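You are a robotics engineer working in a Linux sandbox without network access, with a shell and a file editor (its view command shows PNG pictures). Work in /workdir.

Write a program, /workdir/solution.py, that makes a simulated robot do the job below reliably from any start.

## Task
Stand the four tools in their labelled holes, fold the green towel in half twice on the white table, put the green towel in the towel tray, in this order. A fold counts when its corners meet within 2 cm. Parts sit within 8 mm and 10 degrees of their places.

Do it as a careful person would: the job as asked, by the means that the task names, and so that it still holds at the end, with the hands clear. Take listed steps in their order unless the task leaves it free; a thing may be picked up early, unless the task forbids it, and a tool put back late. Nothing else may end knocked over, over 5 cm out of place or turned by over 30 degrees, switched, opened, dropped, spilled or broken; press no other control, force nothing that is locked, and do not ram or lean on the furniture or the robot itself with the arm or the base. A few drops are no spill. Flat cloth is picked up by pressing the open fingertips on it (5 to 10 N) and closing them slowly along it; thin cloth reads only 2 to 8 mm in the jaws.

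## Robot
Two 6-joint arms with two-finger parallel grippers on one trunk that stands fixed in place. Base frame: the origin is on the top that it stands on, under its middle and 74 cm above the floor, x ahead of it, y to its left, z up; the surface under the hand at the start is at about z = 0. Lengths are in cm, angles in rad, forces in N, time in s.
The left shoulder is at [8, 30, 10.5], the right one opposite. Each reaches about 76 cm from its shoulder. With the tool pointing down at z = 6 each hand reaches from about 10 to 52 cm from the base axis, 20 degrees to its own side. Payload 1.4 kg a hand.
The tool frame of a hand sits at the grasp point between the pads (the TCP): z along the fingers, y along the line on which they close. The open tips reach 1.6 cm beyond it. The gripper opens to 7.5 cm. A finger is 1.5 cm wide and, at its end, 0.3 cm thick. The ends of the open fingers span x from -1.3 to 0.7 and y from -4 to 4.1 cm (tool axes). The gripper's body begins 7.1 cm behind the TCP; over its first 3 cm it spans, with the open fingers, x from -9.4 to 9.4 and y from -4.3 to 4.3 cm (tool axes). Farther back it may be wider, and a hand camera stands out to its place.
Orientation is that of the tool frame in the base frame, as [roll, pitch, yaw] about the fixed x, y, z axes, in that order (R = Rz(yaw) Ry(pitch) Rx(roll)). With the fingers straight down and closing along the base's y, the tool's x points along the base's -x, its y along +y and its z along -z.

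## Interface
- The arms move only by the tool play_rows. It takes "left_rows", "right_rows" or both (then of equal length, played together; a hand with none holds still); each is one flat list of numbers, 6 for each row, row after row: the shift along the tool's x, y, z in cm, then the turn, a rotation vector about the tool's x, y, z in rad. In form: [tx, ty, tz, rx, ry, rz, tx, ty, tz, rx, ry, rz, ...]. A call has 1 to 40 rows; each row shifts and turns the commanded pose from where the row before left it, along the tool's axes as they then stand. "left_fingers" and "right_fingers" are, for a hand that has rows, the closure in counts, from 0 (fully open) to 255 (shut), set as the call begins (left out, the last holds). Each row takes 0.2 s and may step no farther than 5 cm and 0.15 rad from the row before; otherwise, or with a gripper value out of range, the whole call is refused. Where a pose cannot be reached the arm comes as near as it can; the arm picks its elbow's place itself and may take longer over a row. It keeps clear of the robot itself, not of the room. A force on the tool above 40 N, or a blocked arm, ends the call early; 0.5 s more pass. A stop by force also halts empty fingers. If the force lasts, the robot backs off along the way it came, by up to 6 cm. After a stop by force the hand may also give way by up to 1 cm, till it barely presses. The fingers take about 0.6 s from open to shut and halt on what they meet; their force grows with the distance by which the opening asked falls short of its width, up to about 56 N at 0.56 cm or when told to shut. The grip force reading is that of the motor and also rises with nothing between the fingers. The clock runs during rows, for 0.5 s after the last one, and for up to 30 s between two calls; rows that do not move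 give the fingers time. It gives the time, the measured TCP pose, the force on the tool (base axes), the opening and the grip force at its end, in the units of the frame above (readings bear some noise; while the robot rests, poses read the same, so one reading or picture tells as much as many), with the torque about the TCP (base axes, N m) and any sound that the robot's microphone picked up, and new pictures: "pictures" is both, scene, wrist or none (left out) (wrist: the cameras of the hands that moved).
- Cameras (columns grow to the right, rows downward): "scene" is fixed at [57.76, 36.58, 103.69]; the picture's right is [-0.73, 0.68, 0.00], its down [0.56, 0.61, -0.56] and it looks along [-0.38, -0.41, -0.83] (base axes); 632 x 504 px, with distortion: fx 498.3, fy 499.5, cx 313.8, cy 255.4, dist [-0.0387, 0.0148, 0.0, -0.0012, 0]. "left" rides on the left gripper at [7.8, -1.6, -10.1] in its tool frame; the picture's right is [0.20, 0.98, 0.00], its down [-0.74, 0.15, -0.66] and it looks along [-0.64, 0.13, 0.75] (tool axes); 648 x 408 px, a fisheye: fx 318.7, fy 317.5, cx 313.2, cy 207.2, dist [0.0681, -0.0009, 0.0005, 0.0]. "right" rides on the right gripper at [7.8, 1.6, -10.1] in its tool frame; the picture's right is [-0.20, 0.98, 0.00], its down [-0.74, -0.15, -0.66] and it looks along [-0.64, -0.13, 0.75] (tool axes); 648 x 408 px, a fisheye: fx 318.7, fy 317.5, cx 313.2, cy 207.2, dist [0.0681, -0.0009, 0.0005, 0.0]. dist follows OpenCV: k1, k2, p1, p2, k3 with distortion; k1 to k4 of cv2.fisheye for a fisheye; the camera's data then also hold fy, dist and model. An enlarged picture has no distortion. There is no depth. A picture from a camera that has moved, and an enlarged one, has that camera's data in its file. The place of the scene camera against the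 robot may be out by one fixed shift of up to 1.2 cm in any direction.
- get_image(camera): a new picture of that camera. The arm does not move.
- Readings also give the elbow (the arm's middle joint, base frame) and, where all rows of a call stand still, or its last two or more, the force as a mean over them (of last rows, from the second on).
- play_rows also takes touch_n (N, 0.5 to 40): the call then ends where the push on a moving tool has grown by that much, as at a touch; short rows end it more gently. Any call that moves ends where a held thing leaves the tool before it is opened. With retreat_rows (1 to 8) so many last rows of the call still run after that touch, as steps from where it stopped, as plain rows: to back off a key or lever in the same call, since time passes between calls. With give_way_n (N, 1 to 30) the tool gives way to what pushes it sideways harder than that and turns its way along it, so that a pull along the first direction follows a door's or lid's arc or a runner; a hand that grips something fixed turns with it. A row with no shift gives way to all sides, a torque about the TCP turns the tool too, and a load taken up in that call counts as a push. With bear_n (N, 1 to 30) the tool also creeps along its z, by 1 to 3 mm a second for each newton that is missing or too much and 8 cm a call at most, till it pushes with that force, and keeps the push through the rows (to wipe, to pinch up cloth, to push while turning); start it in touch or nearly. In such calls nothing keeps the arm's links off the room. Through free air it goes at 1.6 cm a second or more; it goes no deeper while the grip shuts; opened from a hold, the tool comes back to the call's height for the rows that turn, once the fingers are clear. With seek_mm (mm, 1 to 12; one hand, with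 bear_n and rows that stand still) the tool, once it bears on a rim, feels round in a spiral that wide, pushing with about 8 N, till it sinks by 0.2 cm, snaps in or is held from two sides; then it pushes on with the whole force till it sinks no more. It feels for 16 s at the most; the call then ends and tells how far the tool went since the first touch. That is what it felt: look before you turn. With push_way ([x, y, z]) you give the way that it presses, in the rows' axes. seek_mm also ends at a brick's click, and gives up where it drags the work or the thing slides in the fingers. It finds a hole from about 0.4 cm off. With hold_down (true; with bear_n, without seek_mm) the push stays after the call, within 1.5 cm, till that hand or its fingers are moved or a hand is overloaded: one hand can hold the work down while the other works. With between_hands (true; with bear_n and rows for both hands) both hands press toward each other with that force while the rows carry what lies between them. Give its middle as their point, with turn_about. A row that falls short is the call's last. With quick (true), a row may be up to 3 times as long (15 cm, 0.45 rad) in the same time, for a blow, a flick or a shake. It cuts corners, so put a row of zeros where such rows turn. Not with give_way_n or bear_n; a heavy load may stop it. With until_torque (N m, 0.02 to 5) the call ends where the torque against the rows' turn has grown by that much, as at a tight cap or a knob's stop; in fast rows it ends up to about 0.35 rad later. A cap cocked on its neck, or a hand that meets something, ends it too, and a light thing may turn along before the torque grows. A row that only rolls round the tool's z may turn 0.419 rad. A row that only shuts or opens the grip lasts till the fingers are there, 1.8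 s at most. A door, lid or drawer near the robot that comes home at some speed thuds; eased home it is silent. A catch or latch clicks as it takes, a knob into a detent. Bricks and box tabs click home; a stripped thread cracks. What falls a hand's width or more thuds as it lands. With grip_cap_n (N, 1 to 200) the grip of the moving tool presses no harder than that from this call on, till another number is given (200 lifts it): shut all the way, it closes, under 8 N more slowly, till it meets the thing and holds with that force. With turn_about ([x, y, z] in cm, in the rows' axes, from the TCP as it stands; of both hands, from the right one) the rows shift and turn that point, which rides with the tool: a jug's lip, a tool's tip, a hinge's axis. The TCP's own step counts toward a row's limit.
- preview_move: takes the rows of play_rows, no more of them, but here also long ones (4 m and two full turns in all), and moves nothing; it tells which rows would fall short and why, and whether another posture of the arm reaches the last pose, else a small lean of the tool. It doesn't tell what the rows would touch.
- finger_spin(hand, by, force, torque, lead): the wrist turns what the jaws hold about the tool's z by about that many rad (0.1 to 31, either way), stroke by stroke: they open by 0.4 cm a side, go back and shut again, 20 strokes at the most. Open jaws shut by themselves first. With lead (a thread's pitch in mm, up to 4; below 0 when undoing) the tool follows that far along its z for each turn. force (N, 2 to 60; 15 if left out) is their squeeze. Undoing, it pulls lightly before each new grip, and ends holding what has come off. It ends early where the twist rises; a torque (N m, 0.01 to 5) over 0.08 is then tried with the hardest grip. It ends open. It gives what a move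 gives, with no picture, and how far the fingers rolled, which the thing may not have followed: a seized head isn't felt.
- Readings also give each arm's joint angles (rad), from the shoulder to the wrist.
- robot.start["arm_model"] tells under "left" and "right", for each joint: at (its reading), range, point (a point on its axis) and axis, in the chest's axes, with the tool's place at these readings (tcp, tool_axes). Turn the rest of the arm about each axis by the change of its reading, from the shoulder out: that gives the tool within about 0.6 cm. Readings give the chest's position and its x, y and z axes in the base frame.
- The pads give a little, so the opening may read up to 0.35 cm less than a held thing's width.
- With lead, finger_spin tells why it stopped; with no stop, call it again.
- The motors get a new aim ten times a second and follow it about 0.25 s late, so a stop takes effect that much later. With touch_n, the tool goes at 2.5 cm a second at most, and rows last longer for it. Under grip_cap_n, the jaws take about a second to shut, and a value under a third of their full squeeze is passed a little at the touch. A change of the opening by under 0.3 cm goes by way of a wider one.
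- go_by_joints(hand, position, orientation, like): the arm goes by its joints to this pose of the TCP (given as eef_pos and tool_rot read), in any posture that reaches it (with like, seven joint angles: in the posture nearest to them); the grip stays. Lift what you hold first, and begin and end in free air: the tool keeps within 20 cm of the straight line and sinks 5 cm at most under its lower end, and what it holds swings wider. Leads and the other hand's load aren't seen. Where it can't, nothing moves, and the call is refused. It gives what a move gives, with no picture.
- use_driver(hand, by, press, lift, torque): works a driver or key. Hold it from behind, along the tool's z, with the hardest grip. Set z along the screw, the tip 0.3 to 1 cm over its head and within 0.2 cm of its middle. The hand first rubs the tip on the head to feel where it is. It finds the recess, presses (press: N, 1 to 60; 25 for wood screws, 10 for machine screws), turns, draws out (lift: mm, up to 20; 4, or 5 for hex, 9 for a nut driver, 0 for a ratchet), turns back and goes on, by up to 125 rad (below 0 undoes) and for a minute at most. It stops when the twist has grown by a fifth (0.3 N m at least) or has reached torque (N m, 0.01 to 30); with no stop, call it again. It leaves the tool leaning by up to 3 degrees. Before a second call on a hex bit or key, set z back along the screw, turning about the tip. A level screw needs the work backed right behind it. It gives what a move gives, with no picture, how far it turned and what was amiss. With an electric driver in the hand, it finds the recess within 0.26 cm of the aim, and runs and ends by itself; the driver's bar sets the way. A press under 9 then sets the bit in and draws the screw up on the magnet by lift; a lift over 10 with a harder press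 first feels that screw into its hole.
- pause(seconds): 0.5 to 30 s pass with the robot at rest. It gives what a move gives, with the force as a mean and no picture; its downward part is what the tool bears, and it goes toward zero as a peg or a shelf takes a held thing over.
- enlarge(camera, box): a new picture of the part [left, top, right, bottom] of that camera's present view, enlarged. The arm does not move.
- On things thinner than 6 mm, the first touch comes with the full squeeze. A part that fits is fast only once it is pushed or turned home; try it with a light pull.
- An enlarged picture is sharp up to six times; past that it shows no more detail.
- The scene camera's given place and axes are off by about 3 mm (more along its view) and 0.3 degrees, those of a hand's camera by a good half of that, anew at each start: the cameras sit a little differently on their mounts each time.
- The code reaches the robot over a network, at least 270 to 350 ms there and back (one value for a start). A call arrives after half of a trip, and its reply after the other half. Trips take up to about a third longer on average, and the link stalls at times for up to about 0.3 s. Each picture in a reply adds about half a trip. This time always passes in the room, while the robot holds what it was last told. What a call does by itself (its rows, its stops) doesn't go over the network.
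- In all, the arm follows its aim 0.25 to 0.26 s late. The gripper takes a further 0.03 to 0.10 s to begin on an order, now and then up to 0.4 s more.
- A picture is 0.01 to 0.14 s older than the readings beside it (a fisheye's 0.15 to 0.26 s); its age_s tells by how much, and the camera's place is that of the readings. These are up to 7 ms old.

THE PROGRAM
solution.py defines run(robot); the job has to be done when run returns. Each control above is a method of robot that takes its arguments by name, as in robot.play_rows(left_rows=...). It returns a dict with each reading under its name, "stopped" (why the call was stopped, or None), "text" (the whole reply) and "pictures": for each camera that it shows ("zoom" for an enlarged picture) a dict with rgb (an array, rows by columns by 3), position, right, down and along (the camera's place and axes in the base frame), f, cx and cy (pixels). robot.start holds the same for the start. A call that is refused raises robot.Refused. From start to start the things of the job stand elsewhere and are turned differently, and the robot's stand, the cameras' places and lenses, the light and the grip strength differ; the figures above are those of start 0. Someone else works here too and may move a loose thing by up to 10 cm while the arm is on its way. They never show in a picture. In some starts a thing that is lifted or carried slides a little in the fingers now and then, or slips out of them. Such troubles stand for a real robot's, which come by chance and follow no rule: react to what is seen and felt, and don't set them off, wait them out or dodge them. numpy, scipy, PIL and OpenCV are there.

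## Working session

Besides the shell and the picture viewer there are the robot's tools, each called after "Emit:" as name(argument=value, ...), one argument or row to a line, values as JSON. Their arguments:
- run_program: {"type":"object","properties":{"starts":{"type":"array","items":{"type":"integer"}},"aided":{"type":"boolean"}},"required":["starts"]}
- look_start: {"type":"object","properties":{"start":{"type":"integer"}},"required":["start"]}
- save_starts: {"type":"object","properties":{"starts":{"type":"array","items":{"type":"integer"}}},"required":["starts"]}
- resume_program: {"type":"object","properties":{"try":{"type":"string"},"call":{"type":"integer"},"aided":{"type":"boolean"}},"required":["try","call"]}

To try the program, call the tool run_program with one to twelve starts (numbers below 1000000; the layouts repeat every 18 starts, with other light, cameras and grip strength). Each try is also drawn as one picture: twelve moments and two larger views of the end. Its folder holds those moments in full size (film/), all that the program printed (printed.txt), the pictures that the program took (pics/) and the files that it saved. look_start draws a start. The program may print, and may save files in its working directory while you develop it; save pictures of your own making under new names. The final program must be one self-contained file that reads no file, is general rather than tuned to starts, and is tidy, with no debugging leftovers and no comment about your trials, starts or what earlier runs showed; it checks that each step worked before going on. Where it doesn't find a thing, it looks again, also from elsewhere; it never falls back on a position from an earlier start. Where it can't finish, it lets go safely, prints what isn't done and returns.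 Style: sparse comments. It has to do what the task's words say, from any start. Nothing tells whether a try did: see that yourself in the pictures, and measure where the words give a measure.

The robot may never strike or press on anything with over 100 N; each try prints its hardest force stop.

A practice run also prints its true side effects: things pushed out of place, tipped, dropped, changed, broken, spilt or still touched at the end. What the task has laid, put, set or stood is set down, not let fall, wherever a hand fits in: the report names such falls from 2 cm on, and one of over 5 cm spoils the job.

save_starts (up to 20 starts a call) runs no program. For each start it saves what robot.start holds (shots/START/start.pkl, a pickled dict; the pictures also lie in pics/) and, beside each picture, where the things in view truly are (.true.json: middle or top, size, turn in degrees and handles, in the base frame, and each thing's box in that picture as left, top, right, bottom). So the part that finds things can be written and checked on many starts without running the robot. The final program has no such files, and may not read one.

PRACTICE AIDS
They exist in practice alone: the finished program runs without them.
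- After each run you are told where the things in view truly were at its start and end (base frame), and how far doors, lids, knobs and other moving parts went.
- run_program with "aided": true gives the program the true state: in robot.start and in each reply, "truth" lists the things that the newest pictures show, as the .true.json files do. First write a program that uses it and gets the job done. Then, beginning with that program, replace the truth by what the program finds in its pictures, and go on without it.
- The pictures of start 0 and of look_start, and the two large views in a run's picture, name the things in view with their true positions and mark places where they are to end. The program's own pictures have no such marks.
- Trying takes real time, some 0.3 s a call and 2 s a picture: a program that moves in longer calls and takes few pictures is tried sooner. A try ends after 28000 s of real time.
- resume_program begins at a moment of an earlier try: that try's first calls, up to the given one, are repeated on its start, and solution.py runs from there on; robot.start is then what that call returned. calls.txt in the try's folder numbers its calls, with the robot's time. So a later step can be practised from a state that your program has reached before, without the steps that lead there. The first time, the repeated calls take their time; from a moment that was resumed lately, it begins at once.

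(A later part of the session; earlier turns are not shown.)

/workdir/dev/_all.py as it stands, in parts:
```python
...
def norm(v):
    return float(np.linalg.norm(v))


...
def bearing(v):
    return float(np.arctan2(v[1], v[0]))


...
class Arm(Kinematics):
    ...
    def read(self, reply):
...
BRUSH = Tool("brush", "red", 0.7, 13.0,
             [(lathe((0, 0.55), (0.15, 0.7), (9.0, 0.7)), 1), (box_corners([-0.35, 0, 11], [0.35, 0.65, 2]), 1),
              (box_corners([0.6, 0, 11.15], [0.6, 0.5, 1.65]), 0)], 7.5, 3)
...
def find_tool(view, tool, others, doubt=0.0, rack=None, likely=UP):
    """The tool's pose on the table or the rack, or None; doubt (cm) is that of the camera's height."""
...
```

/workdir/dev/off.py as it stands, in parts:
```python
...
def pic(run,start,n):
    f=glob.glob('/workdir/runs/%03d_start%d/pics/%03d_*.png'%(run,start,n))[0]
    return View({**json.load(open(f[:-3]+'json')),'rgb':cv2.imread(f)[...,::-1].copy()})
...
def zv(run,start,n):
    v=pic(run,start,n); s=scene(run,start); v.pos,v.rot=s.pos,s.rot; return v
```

```bash
cd /workdir && cat src/80_towel.py
```

```text
HOIST = vec(33, -26, 62)
SWERVES = vec(0, 0.3, -0.3, 0.6, -0.6)
HEM = 2.5
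# What an edge falls short by between the hands, and a loose corner that the fingers have bent.
SAG, CURL = 0.15, 0.3
# The point between the hands, in the tray's frame, and their pitch.
INTO_TRAY = [([-3.5, -1.5, 22], 0.75), ([-7.7, -1.5, 19], 0.55), ([-6, -1.3, 15], 0.4), ([-1.2, -1, 9], 0.45),
             ([8, 0, 2], 0.5)]


class TowelJob:
    """Each step looks whether the towel lies as the step before should have left it, and declines if it does not."""

    def __init__(self, rig):
        self.rig, self.left, self.right = rig, rig.left, rig.right
        self.hands = Hands(rig)
        self.clamps = Clamps(self.hands)
        self.steps = [self.unravel, self.smooth, self.fold_once, self.fold_twice, self.put_away, self.lies_in_tray]
        self.stage, self.tries = 0, [0] * len(self.steps)
        self.tray, self.known_corner = None, None

    def run(self, fixtures):
        self.hands.fixtures = fixtures
        self.tray = find_tray(self.rig.scene) or find_tray(self.rig.scene_view()) or self.search(find_tray, "tray")
        setbacks = 0
        for _ in range(36):
            try:
                self.advance(self.survey())
                setbacks = 0
            except Failed as problem:
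                print("Trying again:", problem)
                self.clamps.let_go()
                self.hands.let_go()
                setbacks += 1
            if self.stage == len(self.steps) or setbacks == 12:
                return

    def undone(self):
        remarks = {self.fold_twice: "the towel is not folded twice",
                   self.lies_in_tray: "the folded towel is not in the tray"}
        return [remarks[step] for step in self.steps[self.stage:] if step in remarks]

    def advance(self, shape):
        show(shape)  #DEV
        self.stage = max(self.stage, 2)
        while True:
            self.tries[self.stage] += 1
            dev_stage(self)  #DEV
            self.tries[self.stage + 1:] = [0] * len(self.tries[self.stage + 1:])
            if self.stage < 2 and shape.rim[:, 0].max() > FRONT - 1.5:
                shape = self.pull_back(shape)
            if (self.stage == 0 or self.tries[self.stage] <= 4) and self.steps[self.stage](shape):
                break
            self.stage -= 1
        self.stage += 1

    def survey(self):
        """Finds the towel and the tray, with the arms out of the way."""
        rig, spots = self.rig, WORK_AREA
        for attempt in range(3):
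            for arm in rig.arms:
                rig.stand_aside(arm, spots, self.hands.around(arm), always=not attempt)
            view = rig.scene_view()
            self.look_for_tray(view)
            shape = find_towel(view)
            if shape is None:
                spots = Map(TABLE_LOW + [35 * attempt, 0], TABLE_HIGH - [35 * (attempt == 0), 0], 7.0).points()
                continue
            spots = shape.rim[::12]
            if attempt or not view.hides(spots).any():
                return self.close_up(spots)
        return self.search(find_towel, "towel")

    def search(self, finder, name):
        """Looks with the hands' cameras for what the scene camera does not show."""
        for arm in self.rig.arms:
            found = next(filter(None, map(finder, self.rig.look_around(arm, self.hands.around(arm)))), None)
            self.rig.stand_aside(arm, WORK_AREA, self.hands.around(arm), always=True)
            if found:
                return found
        raise Failed(f"the {name} is not to be seen")

    def look_for_tray(self, view):
        self.tray = find_tray(view, self.tray)
        self.hands.obstacles = self.hands.fixtures + tray_walls(self.tray)

    def close_up(self, spots):
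        shape = find_towel(self.rig.zoom(np.vstack([spots + 4 * quadrant for quadrant in QUADRANTS])))
        if shape is None:
            raise Failed("the towel is not to be seen")
        return shape

    def pull_back(self, shape):
        """Shoves the towel away from the table's edge."""
        frames = [Pose(x * AHEAD, np.eye(3)) for x in (shape.rim[:, 0].max(), FRONT - 7)]
        spots = Map([20, -45], [FRONT - 4, 10], 1.0).points()
        for spot in sorted(spots[shape.depth(spots) > 2], key=lambda spot: norm(spot - shape.middle)):
            pinch = self.hands.feasible(self.right, spot, [0, -0.5], 7.4, None, frames)
            if pinch:
                self.hands.shove({self.right: pinch})
                return self.survey()
        return shape

    def at_corner(self, arm, corner):
        """With the finger plates facing outward if that can be, as they would catch more cloth otherwise."""
        yaws = bearing(-corner.inward) + np.r_[SWERVES, SWERVES + np.pi]
        return self.hands.feasible(arm, corner.inset(2.0 + self.hands.misses), yaws, 4.5, corner.inset(1.5))

    def unravel(self, shape):
        """Hung from anywhere, the towel's lowest point is a corner; hung from a corner, it is the opposite one."""
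        hands, left, right = self.hands, self.left, self.right
        known = self.known_corner = self.known_corner if hands.misses < 2 else None
        corners = sorted(shape.corners(3.0), key=lambda c: c.angle if known is None else norm(c.pos - known))
        options = [(arm, corner) for arm in (right, left) for corner in corners if self.at_corner(arm, corner)]
        if not options:
            raise Failed("the towel is out of reach")
        arm, corner = options[(self.tries[0] - 1) // 2 % min(len(options), 4) if known is None else 0]
        hands.pinch(shape, {arm: self.at_corner(arm, corner)})
        self.known_corner = None
        if arm is left:
            hands.carry({left: [tip_of(left) + 35 * UP]})
            hands.heap_up([left])
            hands.release([left])
            return True
        hands.carry({right: [tip_of(right) + 8 * UP, HOIST]}, {right: -1.3}, step=3.0, rest=3)
        tip, side = HOIST - (TOWEL_DIAGONAL - 3) * UP, 0.0
        for attempt in range(4):
            tip = hands.sight_tip(left, tip)
            side = np.copysign(0.5, -side) if attempt else np.clip((HOIST - tip) @ heading(0.32) / 7, -0.5, 0.5)
            if hands.catch(left, tip, side - 1.25, 0.6 + 0.7 * attempt):
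                self.lay_taut(norm(tip_of(right) - tip), known is None)
                return True
            hands.check_hold()
        raise Failed("the towel's lowest corner was not caught")

    def lay_taut(self, length, first_hanging):
        """Lays the towel down by its diagonal. One hand then changes to a trailing corner, to hold a long edge."""
        hands, left, right = self.hands, self.left, self.right
        start, end, span = vec(FRONT + 4, 4, 27), vec(16, 1, 0), min(length, TOWEL_DIAGONAL - 4)
        abreast, along = heading(-1.54), heading(-1.27)
        hands.carry({right: [vec(FRONT, 15 - span, 44)]}, {right: bearing(along)}, step=3.0)
        yaws = dict.fromkeys(self.rig.arms, bearing(along))
        hands.carry({left: [start], right: [start + span * abreast]}, yaws, rest=3)
        span = hands.tighten(TOWEL_DIAGONAL - 2)
        note("span", span, Cs())
        hands.lay({left: end, right: end + span * along}, [(1, 16), (0.75, 13), (0.2, 9), (0.06, 3.5), (0, 1.5)])
        shape = self.close_up(np.array([end + x * along + y * np.cross(UP, along) for x in (0, span) for y in (0, 20)]))
        show(shape)  #DEV
        held = {arm: Corner(at(tip_of(arm), 0) - 1.5 * side * along, side * along, 0)
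                for arm, side in ((left, 1), (right, -1))}
        keepers = [left, right] if span > TOWEL_DIAGONAL - 9 else [left]
        edge = self.far_edge(shape, [Edge(shape, (held[arm], corner)) for arm in keepers for corner in shape.corners()])
        if edge and edge.right is held[right]:
            hands.release([left])
            self.pinch_and_smooth(shape, edge)
        else:
            # A towel that has not opened up by the second hanging is held by two layers at once.
            self.known_corner = end if first_hanging or shape.area > TOWEL_AREA / 2 else None
            hands.release(self.rig.arms)

    def along_edge(self, edge):
        """A pinch near each free end of the edge, with its ridge along the edge; None for one out of reach."""
        pinches, shift = {}, 0.4 * self.hands.misses
        for arm, corner, side in ((self.left, edge.left, 1), (self.right, edge.right, -1)):
            point, jaws = corner.inset(2.9 + 2 * shift), 4.5
            if corner in edge.square:
                point, jaws = corner.pos + 1.9 * side * edge.along + (HEM + shift) * edge.inward, 3.4
            yaws = bearing(side * edge.along) + side * np.linspace(0, 0.6, 13)
            if corner.angle:
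                pinches[arm] = self.hands.feasible(arm, point, yaws, jaws + shift, corner.inset(1.5))
        return pinches

    def draw_in(self):
        """Lets the towel hang before the table and draws it in over the edge, which unrolls its lower hem."""
        hands, left, right, along = self.hands, self.left, self.right, heading(-1.52)
        start, end = vec(FRONT + 5, -1, TOWEL_SHORT - 3), vec(24, -1, 0)
        span = min(norm(tip_of(right) - tip_of(left)) + 0.5, TOWEL_LONG)
        yaws = {arm: bearing(along * -np.sign(hands.yaws[arm])) for arm in (left, right)}
        hands.hang({left: start, right: start + span * along}, yaws)
        span = hands.tighten(TOWEL_LONG - 2)
        hands.lay({left: end, right: end + span * along}, [(1, 16), (0.77, 13), (0, 11.5)])

    def lay_short(self):
        """Puts the held edge down on the towel, leaving the far edge bare."""
        self.hands.lay({arm: tip_of(arm) + 7.5 * AHEAD for arm in self.rig.arms}, [(0.53, 5), (0, 1.8)])
        self.hands.release(self.rig.arms)

    def pinch_and_smooth(self, shape, edge):
        self.hands.pinch(shape, self.along_edge(edge))
        self.draw_in()
        self.lay_short()

    def smooth(self, shape):
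        """Draws the towel over the table by its far edge, after which the other edge lies flat."""
        edge = shape.area > (0.53 + 0.04 * self.tries[1]) * TOWEL_AREA and self.far_edge(shape, shape.edges())
        if edge:
            self.pinch_and_smooth(shape, edge)
        return bool(edge)

    def far_edge(self, shape, edges):
        """The long edge on the far side that is best to grip. Of two flaps, the upper one shows its edge throughout."""
        edges = [edge for edge in edges if abs(edge.length - TOWEL_LONG) < 4.5 and edge.inward[0] < -0.5
                 and edge.follows_cloth and shape.is_hem(edge)]
        note("flaps", [(e.left.pos[:2], e.right.pos[:2], len(e.square), e.free.all(), round(shape.seam(e), 4), round(unit(shape.view.pos - e.middle) @ e.inward, 2)) for e in edges])
        edges.sort(reverse=True, key=lambda edge: 2.0 * edge.clean + 1.0 * edge.free.all() + shape.seam(edge)
                   + 0.01 * unit(shape.view.pos - edge.middle) @ edge.inward)
        return next((edge for edge in edges if all(self.along_edge(edge).values())), None)

    def end_corners(self, shape, inside, way=AHEAD):
        return {arm: shape.end(inside, way, arm.side) for arm in self.rig.arms}

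    def shove(self, start, goal, pads):
        """Shoves the towel from start to goal, each given as x, y and yaw, and finds it again.

        The pads tell each hand where to press: how far behind start, how far to its left, and at which yaw."""
        steps = np.linspace(start, goal, int(abs(start[2]) / 0.13) + 2)
        frames, pinches = [Pose(at(step, 0), turn(step[2] * UP)) for step in steps], {}
        for arm, (back, aside, yaw) in pads.items():
            spot = frames[0].to_world([-back, aside, 0])
            pinches[arm] = self.hands.feasible(arm, spot, start[2] + yaw + SWERVES, 7.4, None, frames)
        if not all(pinches.values()):
            raise Failed("the towel is out of reach")
        self.hands.shove(pinches)
        return self.survey()

    def take_end(self, shape, layers, way, y, pads):
        """Shoves the towel until its end toward way stands out over the table's edge at y, and grips it there.

        A short shove would be lost in the soft joints, so each try starts from well behind the edge."""
        forward = False
        for attempt in range(8):
            corners = self.end_corners(shape, shape.middle, way)
            left, right = corners[self.left].pos, corners[self.right].pos
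            wide, yaw = norm(left - right) > TOWEL_SHORT, wrap(bearing(left - right) - np.pi / 2)
            start = at((left + right) / 2, yaw if wide else (yaw + bearing(way)) / 2)
            least, most = sorted((left[0] - FRONT, right[0] - FRONT))
            note("end", left, right, start, Cs())
            leeway = 0.7 + 0.05 * attempt
            if forward and least > OVERHANG - leeway and most < OVERHANG + leeway and abs(start[1] - y) < 2.5:
                return self.clamps.grip(shape, corners, layers)
            forward = most < 0.3
            shape = self.shove(start, vec(FRONT + (OVERHANG if forward else -2.5), y, 0), pads)
            way = AHEAD if wide else Oblong(shape).ahead
        raise Failed("the towel did not come to lie at the table's edge")

    def lower_half(self, length, y, widest=np.inf):
        """Lays the lower half of the held cloth down, anew if it lies askew or tucked under, and gives its corners."""
        clamps, inside = self.clamps, vec(FRONT - 12, y, 0)
        for attempt in range(4):
            clamps.draw_in(length, y)
            shape = self.close_up(inside + QUADRANTS * [11, clamps.span / 2 + 3, 0])
            show(shape)  #DEV
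            corners = self.end_corners(shape, inside)
            places = np.array([corner.pos for corner in corners.values()])
            askew = np.mean(list(clamps.over(corners, 0, 0).values()), 0)[1] - clamps.middle()[1]
            note("lower", list(places), askew, shape.depth(places))
            neat = abs(askew) < 2.2 and abs(places[:, 0] + 3.5 - FRONT).max() < 4 and shape.depth(places).min() > -1
            if norm(places[0] - places[1]) < widest and (neat or attempt > 1):
                return corners
        raise Failed("the layers of the towel's free end are not flush")

    def fold_once(self, shape):
        edge = next((edge for edge in shape.edges() if edge.clean and edge.inward[0] < -0.6), None)
        if edge is None or shape.area < 0.6 * TOWEL_AREA:
            return False
        self.take_end(shape, 1, -edge.inward, -18.5, {self.left: (9, 11, -0.8), self.right: (9, -11, 0)})
        corners = self.lower_half(TOWEL_SHORT, -18.5)
        self.clamps.lay_on({arm: corner.moved(SAG * AHEAD) for arm, corner in corners.items()}, 1.4)
        return True

    def fold_twice(self, shape):
        strip = Oblong(shape)
        note("strip?", strip.size, strip.fill, cdiff())
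        width, length = sorted(strip.size[:2])
        slant = abs(shape.view.pos - shape.middle)[1] / shape.view.pos[2]
        if not (strip.fill > 0.92 and 38 < length < 41.2 + 0.8 * slant and 13.9 < width < 16.2):
            return False
        if strip.size[1] == length:
            start = at(strip.pose.to_world([0, length / 2, 0]), bearing(strip.leftward))
            shape = self.shove(start, vec(FRONT - 1, -6, 0), {self.left: (9, 0, -1.57), self.right: (30, 0, -0.92)})
        self.take_end(shape, 2, Oblong(shape).ahead, -6, {self.right: (14, 0, 0)})
        corners = self.lower_half(TOWEL_LONG, -6, TOWEL_SHORT / 2 + 1.3)
        self.clamps.lay_on({arm: corner.moved([0, -CURL, 0]) for arm, corner in corners.items()}, 1.8)
        return True

    def put_away(self, shape):
        """Takes the folded towel by its open end, so that the corners stay together, and lays it into the tray."""
        clamps, pack = self.clamps, Oblong(shape)
        note("pack?", pack.size, pack.fill, *spread4())
        if not (pack.fill > 0.93 and 18.3 < pack.size[0] < 21.3 and 13.9 < pack.size[1] < 16.5):
            return False
        self.take_end(shape, 4, pack.ahead, -6, {self.right: (9, 0, 0)})
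        clamps.carry((clamps.middle() + [-7, 0, 22], 0.8, 0))
        self.look_for_tray(self.rig.scene_view())
        yaw = bearing(self.tray.rot[:, 0])
        note("tray", self.tray.pos, yaw, TRUTH.get("tray", {}).get("top"))
        dev_look(self.hands, [], "hanging")  #DEV
        clamps.carry(*[(self.tray.to_world(point), pitch, yaw) for point, pitch in INTO_TRAY])
        dev_look(self.hands, self.rig.arms, "in")  #DEV
        clamps.leave_flat(TRAY_FLOOR)
        return True

    def lies_in_tray(self, shape):
        pack, reach = Oblong(shape), abs(self.tray.to_local(shape.rim)).max(0)[:2]
        note("tray?", reach, pack.size, pack.fill, *spread4())
        return all(reach < TRAY_HALF + 1.5) and pack.fill > 0.91 and 17 < pack.size[0] < 22.5 and 13 < pack.size[1] < 19
```

```bash
cd /workdir && cat src/40_things.py; cat dev/pm.py; cat dev/seq.py
```

```text
class Tool:
    """Its frame sits in the middle of its foot, z along the tool."""

    def __init__(self, name, colour, radius, length, solids, grip, hole):
        self.name, self.colour, self.radius, self.length = name, colour, radius, length
        self.solids, self.grip, self.hole = solids, grip, hole
        self.points = np.vstack([points for points, _ in solids])
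        self.colour_middle = np.mean(next(points for points, coloured in solids if coloured), 0)


CLEANER = Tool("plate cleaner", "teal", 1.75, 11.6,
               [(lathe((0, 1.5), (0.3, 1.75), (4.15, 1.75)), 0), (lathe((4.15, 1.75), (7.1, 1.75)), 1),
                (lathe((7.1, 1.75), (7.7, 1.7), (8.3, 1.35), (8.7, 0.9)), 0), (lathe((8.7, 0.92), (10.05, 0.92)), 1),
                (lathe((10.05, 0.33), (11.3, 0.33), (11.6, 0.1)), 1)], 7.0, 0)
GLUE = Tool("bed glue", "purple", 1.3, 9.2,
            [(lathe((0, 1.3), (1.4, 1.3)), 0), (lathe((1.4, 1.3), (9.05, 1.3), (9.2, 1.15)), 1)], 7.6, 1)
NEEDLES = Tool("needle tube", "orange", 0.9, 7.4,
               [(lathe((0, 0.75), (0.15, 0.9), (6.35, 0.9)), 1), (lathe((6.35, 0.95), (7.4, 0.95)), 0)], 6.3, 2)
BRUSH = Tool("brush", "red", 0.7, 13.0,
             [(lathe((0, 0.55), (0.15, 0.7), (9.0, 0.7)), 1), (box_corners([-0.35, 0, 11], [0.35, 0.65, 2]), 1),
              (box_corners([0.6, 0, 11.15], [0.6, 0.5, 1.65]), 0)], 7.5, 3)
TOOLS = (NEEDLES, GLUE, CLEANER, BRUSH)

# Rack frame: on the table under the block's middle, x toward the labels, y from the widest hole to the narrowest.
RACK_TOP, HOLE_DEPTH = 3.4, 3.0
HOLES = np.array([[0, y, RACK_TOP] for y in (-6.72, -1.87, 2.63, 7.03)])
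HOLE_RADII = (1.9, 1.45, 1.06, 0.86)
RACK_SOLIDS = [(box_corners([0.95, 0, 0.15], [3.38, 9.75, 0.15]), 1),
               (np.vstack([box_corners([0, 0, RACK_TOP / 2], half + (RACK_TOP / 2,))
                           for half in ((2.4, 8.95), (2.1, 9.25))]), 1)]


def lying(foot, direction):
    along = heading(direction)
    return Pose(foot, np.column_stack([UP, np.cross(along, UP), along]))


def is_standing(pose):
    return pose.rot[2, 2] > 0.7


def hidden_by(view, others, point):
    """What the hand, and those tools that are nearer than the point, may hide."""
    masks = [grown(view.covered_by(pose.to_world(tool.points)), 0.4 * view.scale(pose.pos))
             for tool, pose in others.items() if norm((pose.pos - view.pos)[:2]) < norm((point - view.pos)[:2])]
    return np.any(masks + [view.blind], 0)


def tool_cue(view, tool, point, others):
    scale = view.scale(point)
    mask = grown(colour_mask(view, tool.colour), 2 + 0.1 * scale) & colour_mask(view, tool.colour, 0.6)
    mask = closed(mask, 1 + 0.2 * scale)
    return Silhouette(view, tool.solids, mask, hidden_by(view, others, point) & ~grown(mask, 1))


def fit_tool(cue, guess, height, spread, blurs=(6, 3, 1.5)):
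    """Fits the tool's pose, turning it about the point this high on its axis."""
    lift = vec(0, 0, height)
    shifted = Silhouette(cue.view, [(points - lift, coloured) for points, coloured in cue.solids], cue.mask, cue.hidden)
    pose = fit_pose([shifted], Pose(guess.to_world(lift), guess.rot), spread, blurs)
    return Pose(pose.to_world(-lift), pose.rot)


def wrong_way_round(view, pose):
    """How plainly (0 to 1) the bristles show at the foot of this pose. A brush on its side has no telling outline."""
    ends = (view.covered_by(pose.to_world(lathe((z, 1.4), (z + 3, 1.4)))) for z in (0.5, 9.5))
    foot, head = (colour_mask(view, "yellow", 0.8)[end].sum() / view.scale(pose.pos) ** 2 for end in ends)
    return max(foot - head, 0) / (foot + head + 0.2)


def find_tool(view, tool, others, doubt=0.0, rack=None, likely=UP):
    """The tool's pose on the table or the rack, or None; doubt (cm) is that of the camera's height."""
    best, least = None, 0.6
    for blob in blobs(closed(colour_mask(view, tool.colour), 3) & ~view.blind, 25)[:4]:
        pixels = pixels_of(blob)
        middle = view.on_level(pixels.mean(0), tool.colour_middle[2])
        flat = view.on_level(pixels, RACK_TOP + tool.radius)
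        if rack is None or block(rack, RACK_SOLIDS[1][0])(flat.mean(0)) > tool.radius + 0.1:
            flat = view.on_level(pixels, tool.radius)
        guesses = [] if tool is BRUSH else [Pose(at(middle, 0), np.eye(3))]
        axis = bearing(np.linalg.eigh(np.cov(flat[:, :2].T))[1][:, 1])
        for direction in [axis, axis + np.pi] + ([bearing(likely)] if likely[2] < 0.7 else []):
            guesses.append(lying(flat.mean(0) - tool.colour_middle[2] * heading(direction), direction))
        for guess in guesses:
            scale = view.scale(guess.pos)
            if not on_table(guess.to_world(tool.colour_middle), -3 * doubt) or len(pixels) < 1.5 * scale ** 2:
                continue
            cue = tool_cue(view, tool, guess.pos, others)
            spread = [2, 2, doubt, 0.06 * doubt, 0.06 * doubt, 0 if is_standing(guess) else 0.5]
            pose = fit_tool(cue, guess, tool.length / 2, spread, (0.6 * scale, 0.25 * scale, 1.5))
            overlap, in_sight = cue.agreement(pose)
            score = overlap + 0.08 * pose.rot[:, 2] @ likely - max(0, 0.6 - in_sight)
            if tool is BRUSH:
                score -= 0.4 * wrong_way_round(view, pose)
                note("brush", round(np.degrees(bearing(pose.rot[:, 2]))), overlap, wrong_way_round(view, pose))
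            if score > least and abs(pose.pos[2] - guess.pos[2]) < 3:
                best, least = pose, score
        if least > 0.85:
            break
    return best


def stands_in_hole(view, tool, seat, others):
    cue = tool_cue(view, tool, seat.pos, others)
    sunk, showing = (view.covered_by(seat.to_world(lathe((low, tool.radius + 0.4), (high, tool.radius + 0.4))))
                     for low, high in ((-1, HOLE_DEPTH + 1), (HOLE_DEPTH + 1, tool.length + 1)))
    cue.hidden |= sunk & ~showing
    pose = fit_tool(cue, seat, HOLE_DEPTH, [0.1, 0.1, 0.5, 0.03, 0.03, 0])
    note("in hole?", tool.name, pose.pos - seat.pos, np.degrees(pose.rot[:2, 2]), np.round(cue.agreement(pose), 2))
    return cue.agreement(pose)[0] > 0.55 and norm(pose.pos - seat.pos) < 1.5 and pose.rot[2, 2] > 0.97


def rack_cue(view, others):
    blue = ndimage.binary_fill_holes(closed(colour_mask(view, "blue"), 3))
    unsure = (hsv_of(view)[2] < 0.13) | view.blind
    for tool, pose in others.items():
        unsure |= grown(view.covered_by(pose.to_world(tool.points)), 0.8 * view.scale(pose.pos))
    return Silhouette(view, RACK_SOLIDS, blue, unsure & ~blue)


def hole_contrast(view, rack, hole, shifts):
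    """How much darker it is inside the hole's rim than outside, for each shift of the hole along the rack's top."""
    shade = np.log(cv2.GaussianBlur(view.rgb[..., :2].mean(2).astype(np.float32), (0, 0), 0.7) + 6)
    inner, outer = (view.project(rack.to_world(HOLES[hole] + shifts[:, None] + lathe((0, radius))))
                    for radius in (HOLE_RADII[hole] - 0.14, HOLE_RADII[hole] + 0.04))
    in_sight = sample(colour_mask(view, "blue").astype(np.float32), outer)
    steps = np.tanh((sample(shade, outer) - sample(shade, inner)) / 0.8)
    return (steps * in_sight).mean(1) / np.maximum(in_sight.mean(1), 0.5)


def find_hole(view, rack, hole, slack=0.5):
    steps = np.arange(-slack, slack, 0.025)
    shifts = np.array([[x, y, 0] for x in steps for y in steps])
    contrast = hole_contrast(view, rack, hole, shifts)
    shift = shifts[contrast >= contrast.max() - 0.03].mean(0)
    return rack.to_world(HOLES[hole] + shift), float(contrast.max())


def find_rack(view, others, doubt=0.0):
    cue = rack_cue(view, others)
    for blob in blobs(cue.mask & (hsv_of(view)[1] > 0.4), 200)[:3]:
        flat = view.on_level(pixels_of(blob), RACK_TOP / 2)
        if not on_table(flat.mean(0)):
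            continue
        across = bearing(np.linalg.eigh(np.cov(flat[:, :2].T))[1][:, 0])
        poses = [fit_pose([cue], Pose(at(flat.mean(0), 0), turn(UP * yaw)),
                          [3, 3, doubt, 0.08 * doubt, 0.08 * doubt, 0.3], (10, 6, 3, 1.5))
                 for yaw in (across, across + np.pi)]
        scores = [np.mean([find_hole(view, pose, hole, 0.3)[1] for hole in range(len(HOLES))]) for pose in poses]
        pose = poses[int(np.argmax(scores))]
        note("rack", pose.pos, np.round(scores, 2), cue.agreement(pose)[0])
        if cue.agreement(pose)[0] > 0.8 and max(scores) > 0.1:
            return pose
    return None


# pm.py cols size [full|crop] run_start n... : montage from the pics folder (file numbers; negative = from the end among zooms)
import sys,cv2,numpy as np,glob,os
cols,size=int(sys.argv[1]),int(sys.argv[2]); ims=[]; full=False
for a in sys.argv[3:]:
    if a=='full': full=True; continue
    if a=='crop': full=False; continue
    if '_' in a:
        run,start=map(int,a.split('_')); P={int(os.path.basename(f).split('_')[0]):f for f in glob.glob('/workdir/runs/%03d_start%d/pics/*.png'%(run,start))}; continue
    if a[0] in 'zrls': n=sorted(k for k in P if os.path.basename(P[k]).split('_')[1][0]==a[0])[int(a[1:])]
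    else: n=max(k for k in P if k<=int(a))
    im=cv2.imread(P[n]); h=cv2.cvtColor(im,cv2.COLOR_BGR2HSV)
    m=cv2.morphologyEx(((h[...,0]>38)&(h[...,0]<70)&(h[...,1]>80)&(h[...,2]>25)).astype(np.uint8),cv2.MORPH_OPEN,np.ones((9,9)))
    if m.any():
        k,lab,st,_=cv2.connectedComponentsWithStats(cv2.dilate(m,np.ones((15,15)))); m=(lab==1+np.argmax(st[1:,4])).astype(np.uint8)
    x,y,w,hh=cv2.boundingRect(m) if m.any() and not full else (20,20,im.shape[1]-40,im.shape[0]-40)
    W=max(w+40,int((hh+40)*4/3)); s=size/W
    o=cv2.warpAffine(cv2.GaussianBlur(im,(0,0),0.45/s) if s<0.8 else im,np.float32([[s,0,size/2-s*(x+w/2)],[0,s,size*3/8-s*(y+hh/2)]]),(size,size*3//4),flags=cv2.INTER_CUBIC)
    cv2.putText(o,'%d:%d'%(start,n),(4,14),0,0.45,(0,0,255),1); ims.append(o)
while len(ims)%cols: ims.append(np.zeros_like(ims[0]))
cv2.imwrite('/workdir/v/m.png',np.vstack([np.hstack(ims[i:i+cols]) for i in range(0,len(ims),cols)]))
# seq.py run start [from to]: list zoom pictures with outline figures
exec(open('/workdir/dev/off.py').read())
run,s=map(int,sys.argv[1:3]); a,b=(map(int,sys.argv[3:5]) if len(sys.argv)>3 else (0,1e9))
zs=sorted(int(os.path.basename(g).split('_')[0]) for g in glob.glob('runs/%03d_start%d/pics/*_zoom.png'%(run,s)))
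out=[]
for n in zs:
    if not a<=n<=b: continue
    sh=find_towel(zv(run,s,n))
    if sh is None or sh.area<150: continue
    o=Oblong(sh); out.append(n); print('%d:%d %.1fx%.1f %.2f'%(n,sh.area,*o.size[:2],o.fill),end=' | ')
print(); print(*out)
```

```bash
cd /workdir && python3 dev/pm.py 2 640 full 79_145 z-2 r-1 r-3 z-1 && cp v/m.png v/m145.png; (python3 dev/seq.py 79 148 > /tmp/s148.txt &) ; python3 dev/seq.py 79 146 0 900; sleep 2; cat /tmp/s148.txt; cat dev/off.py | head -30
```

```text
128:283 14.3x28.4 0.70 | 183:289 13.7x31.7 0.67 | 220:297 14.1x32.6 0.65 | 258:206 16.8x17.6 0.70 | 263:206 16.8x17.5 0.70 | 265:206 16.8x17.6 0.70 | 267:206 16.8x17.5 0.70 | 295:203 16.2x14.9 0.84 | 341:244 13.9x27.9 0.63 | 397:342 12.8x43.8 0.61 | 403:388 13.0x40.9 0.73 | 451:544 20.5x43.2 0.62 | 457:599 21.6x43.5 0.64 | 491:637 22.3x47.9 0.60 | 498:650 22.6x48.3 0.59 | 526:675 18.6x41.6 0.87 | 563:750 19.0x40.1 0.98 | 579:730 19.0x39.3 0.98 | 595:728 19.3x39.9 0.94 | 611:729 19.3x39.0 0.97 | 643:454 16.7x39.5 0.69 | 658:498 18.8x38.0 0.70 | 676:496 18.9x36.8 0.71 | 714:470 19.5x45.6 0.53 | 720:653 23.2x48.9 0.58 | 753:713 18.1x41.5 0.95 | 769:702 18.6x40.7 0.93 | 785:692 19.1x40.6 0.89 | 799:698 19.1x39.8 0.92 | 815:679 19.3x40.4 0.87 | 829:687 19.4x39.9 0.89 | 845:675 19.5x40.5 0.86 | 861:679 19.4x39.9 0.88 | 877:664 19.9x40.3 0.83 | 879:664 19.9x40.3 0.83 | 895:609 21.0x39.6 0.73 | 
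128 183 220 258 263 265 267 295 341 397 403 451 457 491 498 526 563 579 595 611 643 658 676 714 720 753 769 785 799 815 829 845 861 877 879 895
106:281 14.8x26.3 0.72 | 154:696 24.8x44.8 0.63 | 161:712 25.3x46.3 0.61 | 195:638 19.5x40.2 0.82 | 261:731 26.6x41.4 0.66 | 267:772 27.9x40.4 0.68 | 287:863 29.3x39.6 0.74 | 304:828 28.2x40.2 0.73 | 320:848 29.2x39.5 0.74 | 346:1130 30.7x41.1 0.90 | 359:598 15.8x39.6 0.95 | 378:578 39.4x15.3 0.96 | 394:587 40.5x15.1 0.96 | 421:481 30.1x17.9 0.89 | 425:492 30.2x18.0 0.90 | 430:500 30.5x18.0 0.91 | 434:495 30.4x18.0 0.90 | 442:452 28.0x18.4 0.88 | 457:450 27.9x18.6 0.87 | 536:217 18.7x15.8 0.73 | 541:217 18.7x15.8 0.73 | 592:321 31.8x16.8 0.60 | 598:367 19.5x30.4 0.62 | 633:678 24.4x44.7 0.62 | 639:693 24.1x47.6 0.60 | 675:658 24.1x44.6 0.61 | 703:747 19.4x39.9 0.97 | 717:736 19.8x39.4 0.94 | 732:729 19.5x38.8 0.97 | 748:729 19.9x38.5 0.95 | 773:1149 28.8x43.2 0.92 | 776:1146 28.7x43.1 0.93 | 780:1153 28.7x43.2 0.93 | 792:579 14.8x39.7 0.99 | 808:568 39.5x14.8 0.97 | 823:577 39.9x14.7 0.99 | 849:374 26.8x15.2 0.92 | 861:313 20.4x15.7 0.98 | 877:311 20.3x15.7 0.98 | 895:311 20.4x15.4 0.99 | 914:311 20.3x15.7 0.98 | 932:312 20.2x15.6 0.99 | 947:311 20.3x15.6 0.98 | 983:313 20.5x15.8 0.97 | 
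106 154 161 195 261 267 287 304 320 346 359 378 394 421 425 430 434 442 457 536 541 592 598 633 639 675 703 717 732 748 773 776 780 792 808 823 849 861 877 895 914 932 947 983
exec(open('/workdir/dev/lib.py').read())
import json,glob,os
def note(*a): pass
def pic(run,start,n):
    f=glob.glob('/workdir/runs/%03d_start%d/pics/%03d_*.png'%(run,start,n))[0]
    return View({**json.load(open(f[:-3]+'json')),'rgb':cv2.imread(f)[...,::-1].copy()})
_cal={}
def scene(run,start):
    if (run,start) not in _cal:
        n=sorted(int(os.path.basename(f).split('_')[0]) for f in glob.glob('/workdir/runs/%03d_start%d/pics/*_scene.png'%(run,start)))[1]
        r=Rig.__new__(Rig); A=type('A',(),{}); r.arms=[A(),A()]; r.arms[0].base=vec(6,30,0); r.arms[1].base=vec(6,-30,0)
        r.scene_view=lambda:pic(run,start,n); r.calibrate_scene(); _cal[run,start]=r.scene
    return _cal[run,start]
def zv(run,start,n):
    v=pic(run,start,n); s=scene(run,start); v.pos,v.rot=s.pos,s.rot; return v
```

View /workdir/v/m145.png

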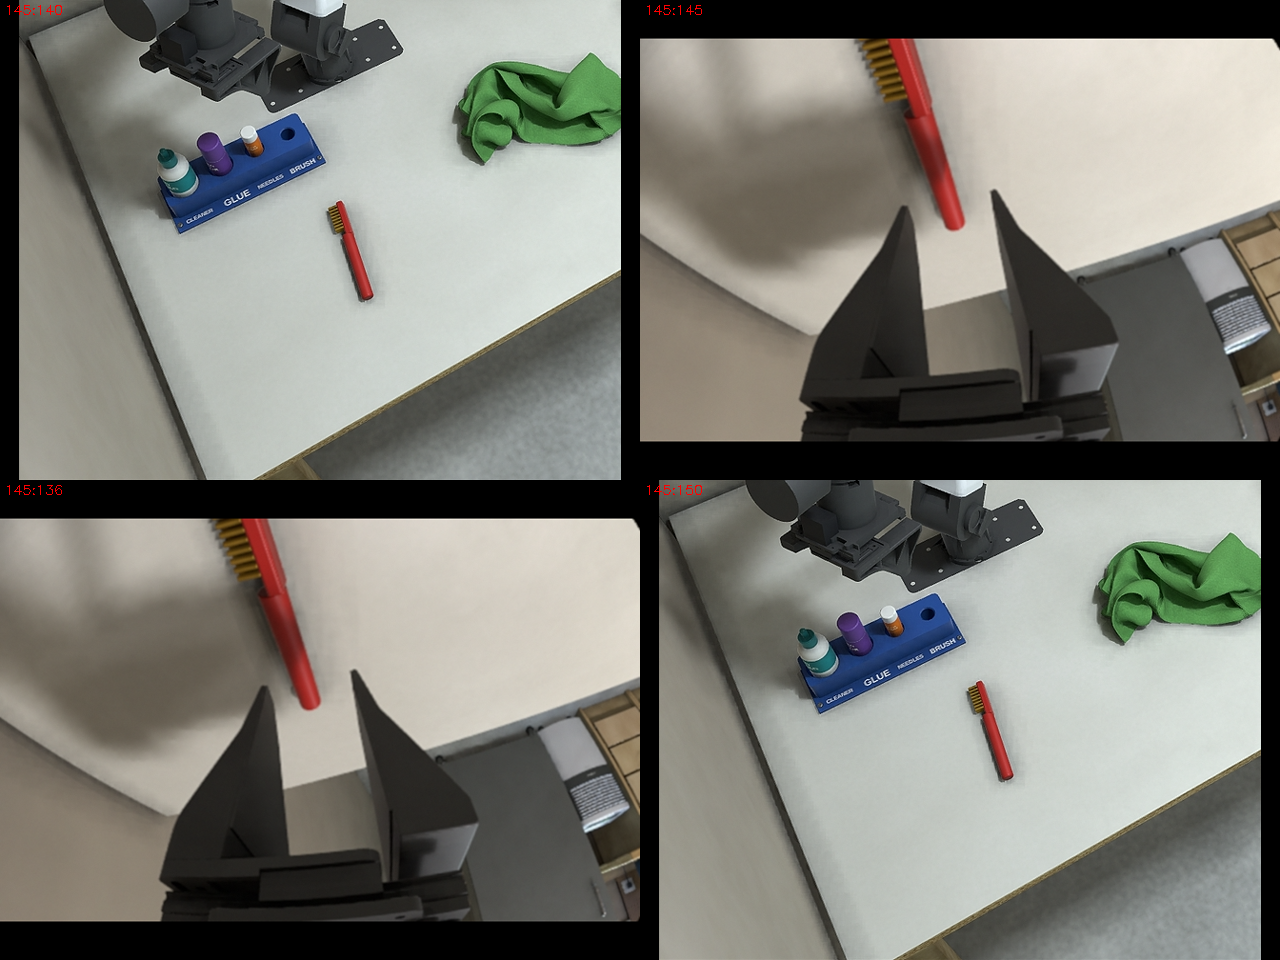

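```bash
cd /workdir && cat > dev/t145.py <<'E'
exec(open('/workdir/dev/off.py').read())
def note(*a): print('   ',*a)
for run,s,z,hs in ((79,145,140,(145,136,126,117)),):
    w=find_tool(zv(run,s,z),BRUSH,{},0.0,None)
    print(w.pos,np.degrees(bearing(w.rot[:,2])))
    for h in hs:
        p=find_tool(pic(run,s,h),BRUSH,{},0.5,None,w.rot[:,2])
        print(h,p and (p.pos,np.degrees(bearing(p.rot[:,2])),p.rot[:,2]@w.rot[:,2],norm(p.pos-w.pos)))
E
python3 dev/t145.py; grep -n "" runs/079_start147/calls.txt | sed -n 45,80p | tr '\n' ';'; ls runs/079_start147/pics/*.png | sed -n 14,32p | xargs -n1 basename | tr '\n' ' '
python3 dev/pm.py 5 320 79_146 526 563 579 595 611 643 658 720 753 769 785 799 829 861 895 && cp v/m.png v/m146.png; python3 dev/pm.py 4 400 79_148 703 717 732 748 773 780 792 823 849 861 947 983 && cp v/m.png v/m148.png
```

```text
    scene shift [-0.49 -0.13  1.06] [True, True]
    brush 170 0.7736665064872658 0.0
    brush -10 0.77491601343785 0.6225402828810958
[ 38.69 -40.16   0.7 ] 170.48409085771002
    brush 173 0.8340788938592923 0.0
    brush -9 0.7940950920245399 0.9168447567202492
    brush 173 0.8332655551037007 0.0
145 (array([ 36.18, -40.25,   2.23]), np.float64(172.64564165033826), np.float64(0.9861791955296587), 2.9404410490199715)
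    brush 173 0.8356164383561644 0.0
    brush -9 0.796484375 0.9144658729493347
    brush 173 0.8360315483603155 0.0
136 (array([ 36.19, -40.24,   2.3 ]), np.float64(172.6546783843607), np.float64(0.9858657015983747), 2.9662396534946587)
    brush 173 0.8396106644096487 0.0
    brush -8 0.8044603743528475 0.9094016876162541
    brush 173 0.8396106644096487 0.0
126 (array([ 36.36, -40.25,   2.23]), np.float64(172.77845303356418), np.float64(0.9864556944895494), 2.7917784710804887)
    brush 173 0.8279702970297029 0.0
    brush -8 0.8 0.9108015729362818
    brush 173 0.8279702970297029 0.0
117 (array([ 36.27, -40.26,   2.29]), np.float64(172.6846806890431), np.float64(0.9860780717590139), 2.8993314342357954)
45:45 95.9 s play_rows;46:46 96.3 s enlarge;47:47 99.5 s play_rows;48:48 100.5 s play_rows;49:49 100.9 s get_image;50:50 106.1 s play_rows;51:51 106.5 s get_image;52:52 111.4 s play_rows;53:53 112.4 s play_rows;54:54 113.6 s play_rows;55:55 114.7 s play_rows;56:56 117.8 s play_rows;57:57 119.8 s play_rows;58:58 124.3 s play_rows;59:59 124.7 s get_image;60:60 126.5 s play_rows;61:61 127.6 s play_rows;62:62 132.1 s play_rows;63:63 134.0 s play_rows;64:64 135.6 s play_rows;65:65 136.0 s get_image;66:66 136.8 s enlarge;67:67 142.5 s play_rows;68:68 142.9 s get_image;69:69 145.2 s play_rows;70:70 146.9 s play_rows;71:71 150.5 s play_rows;72:72 150.9 s enlarge;73:73 158.2 s play_rows;74:74 158.5 s get_image;75:75 164.8 s play_rows;76:76 165.1 s get_image;77:77 167.3 s play_rows;78:78 168.4 s play_rows;79:79 170.7 s play_rows;80:80 173.7 s play_rows;057_right.png 060_zoom.png 063_right.png 066_right.png 076_right.png 084_right.png 085_zoom.png 088_right.png 093_zoom.png 095_right.png 098_right.png 107_right.png 114_right.png 116_scene.png 117_zoom.png 119_right.png 130_right.png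 139_left.png 142_left.png 
```

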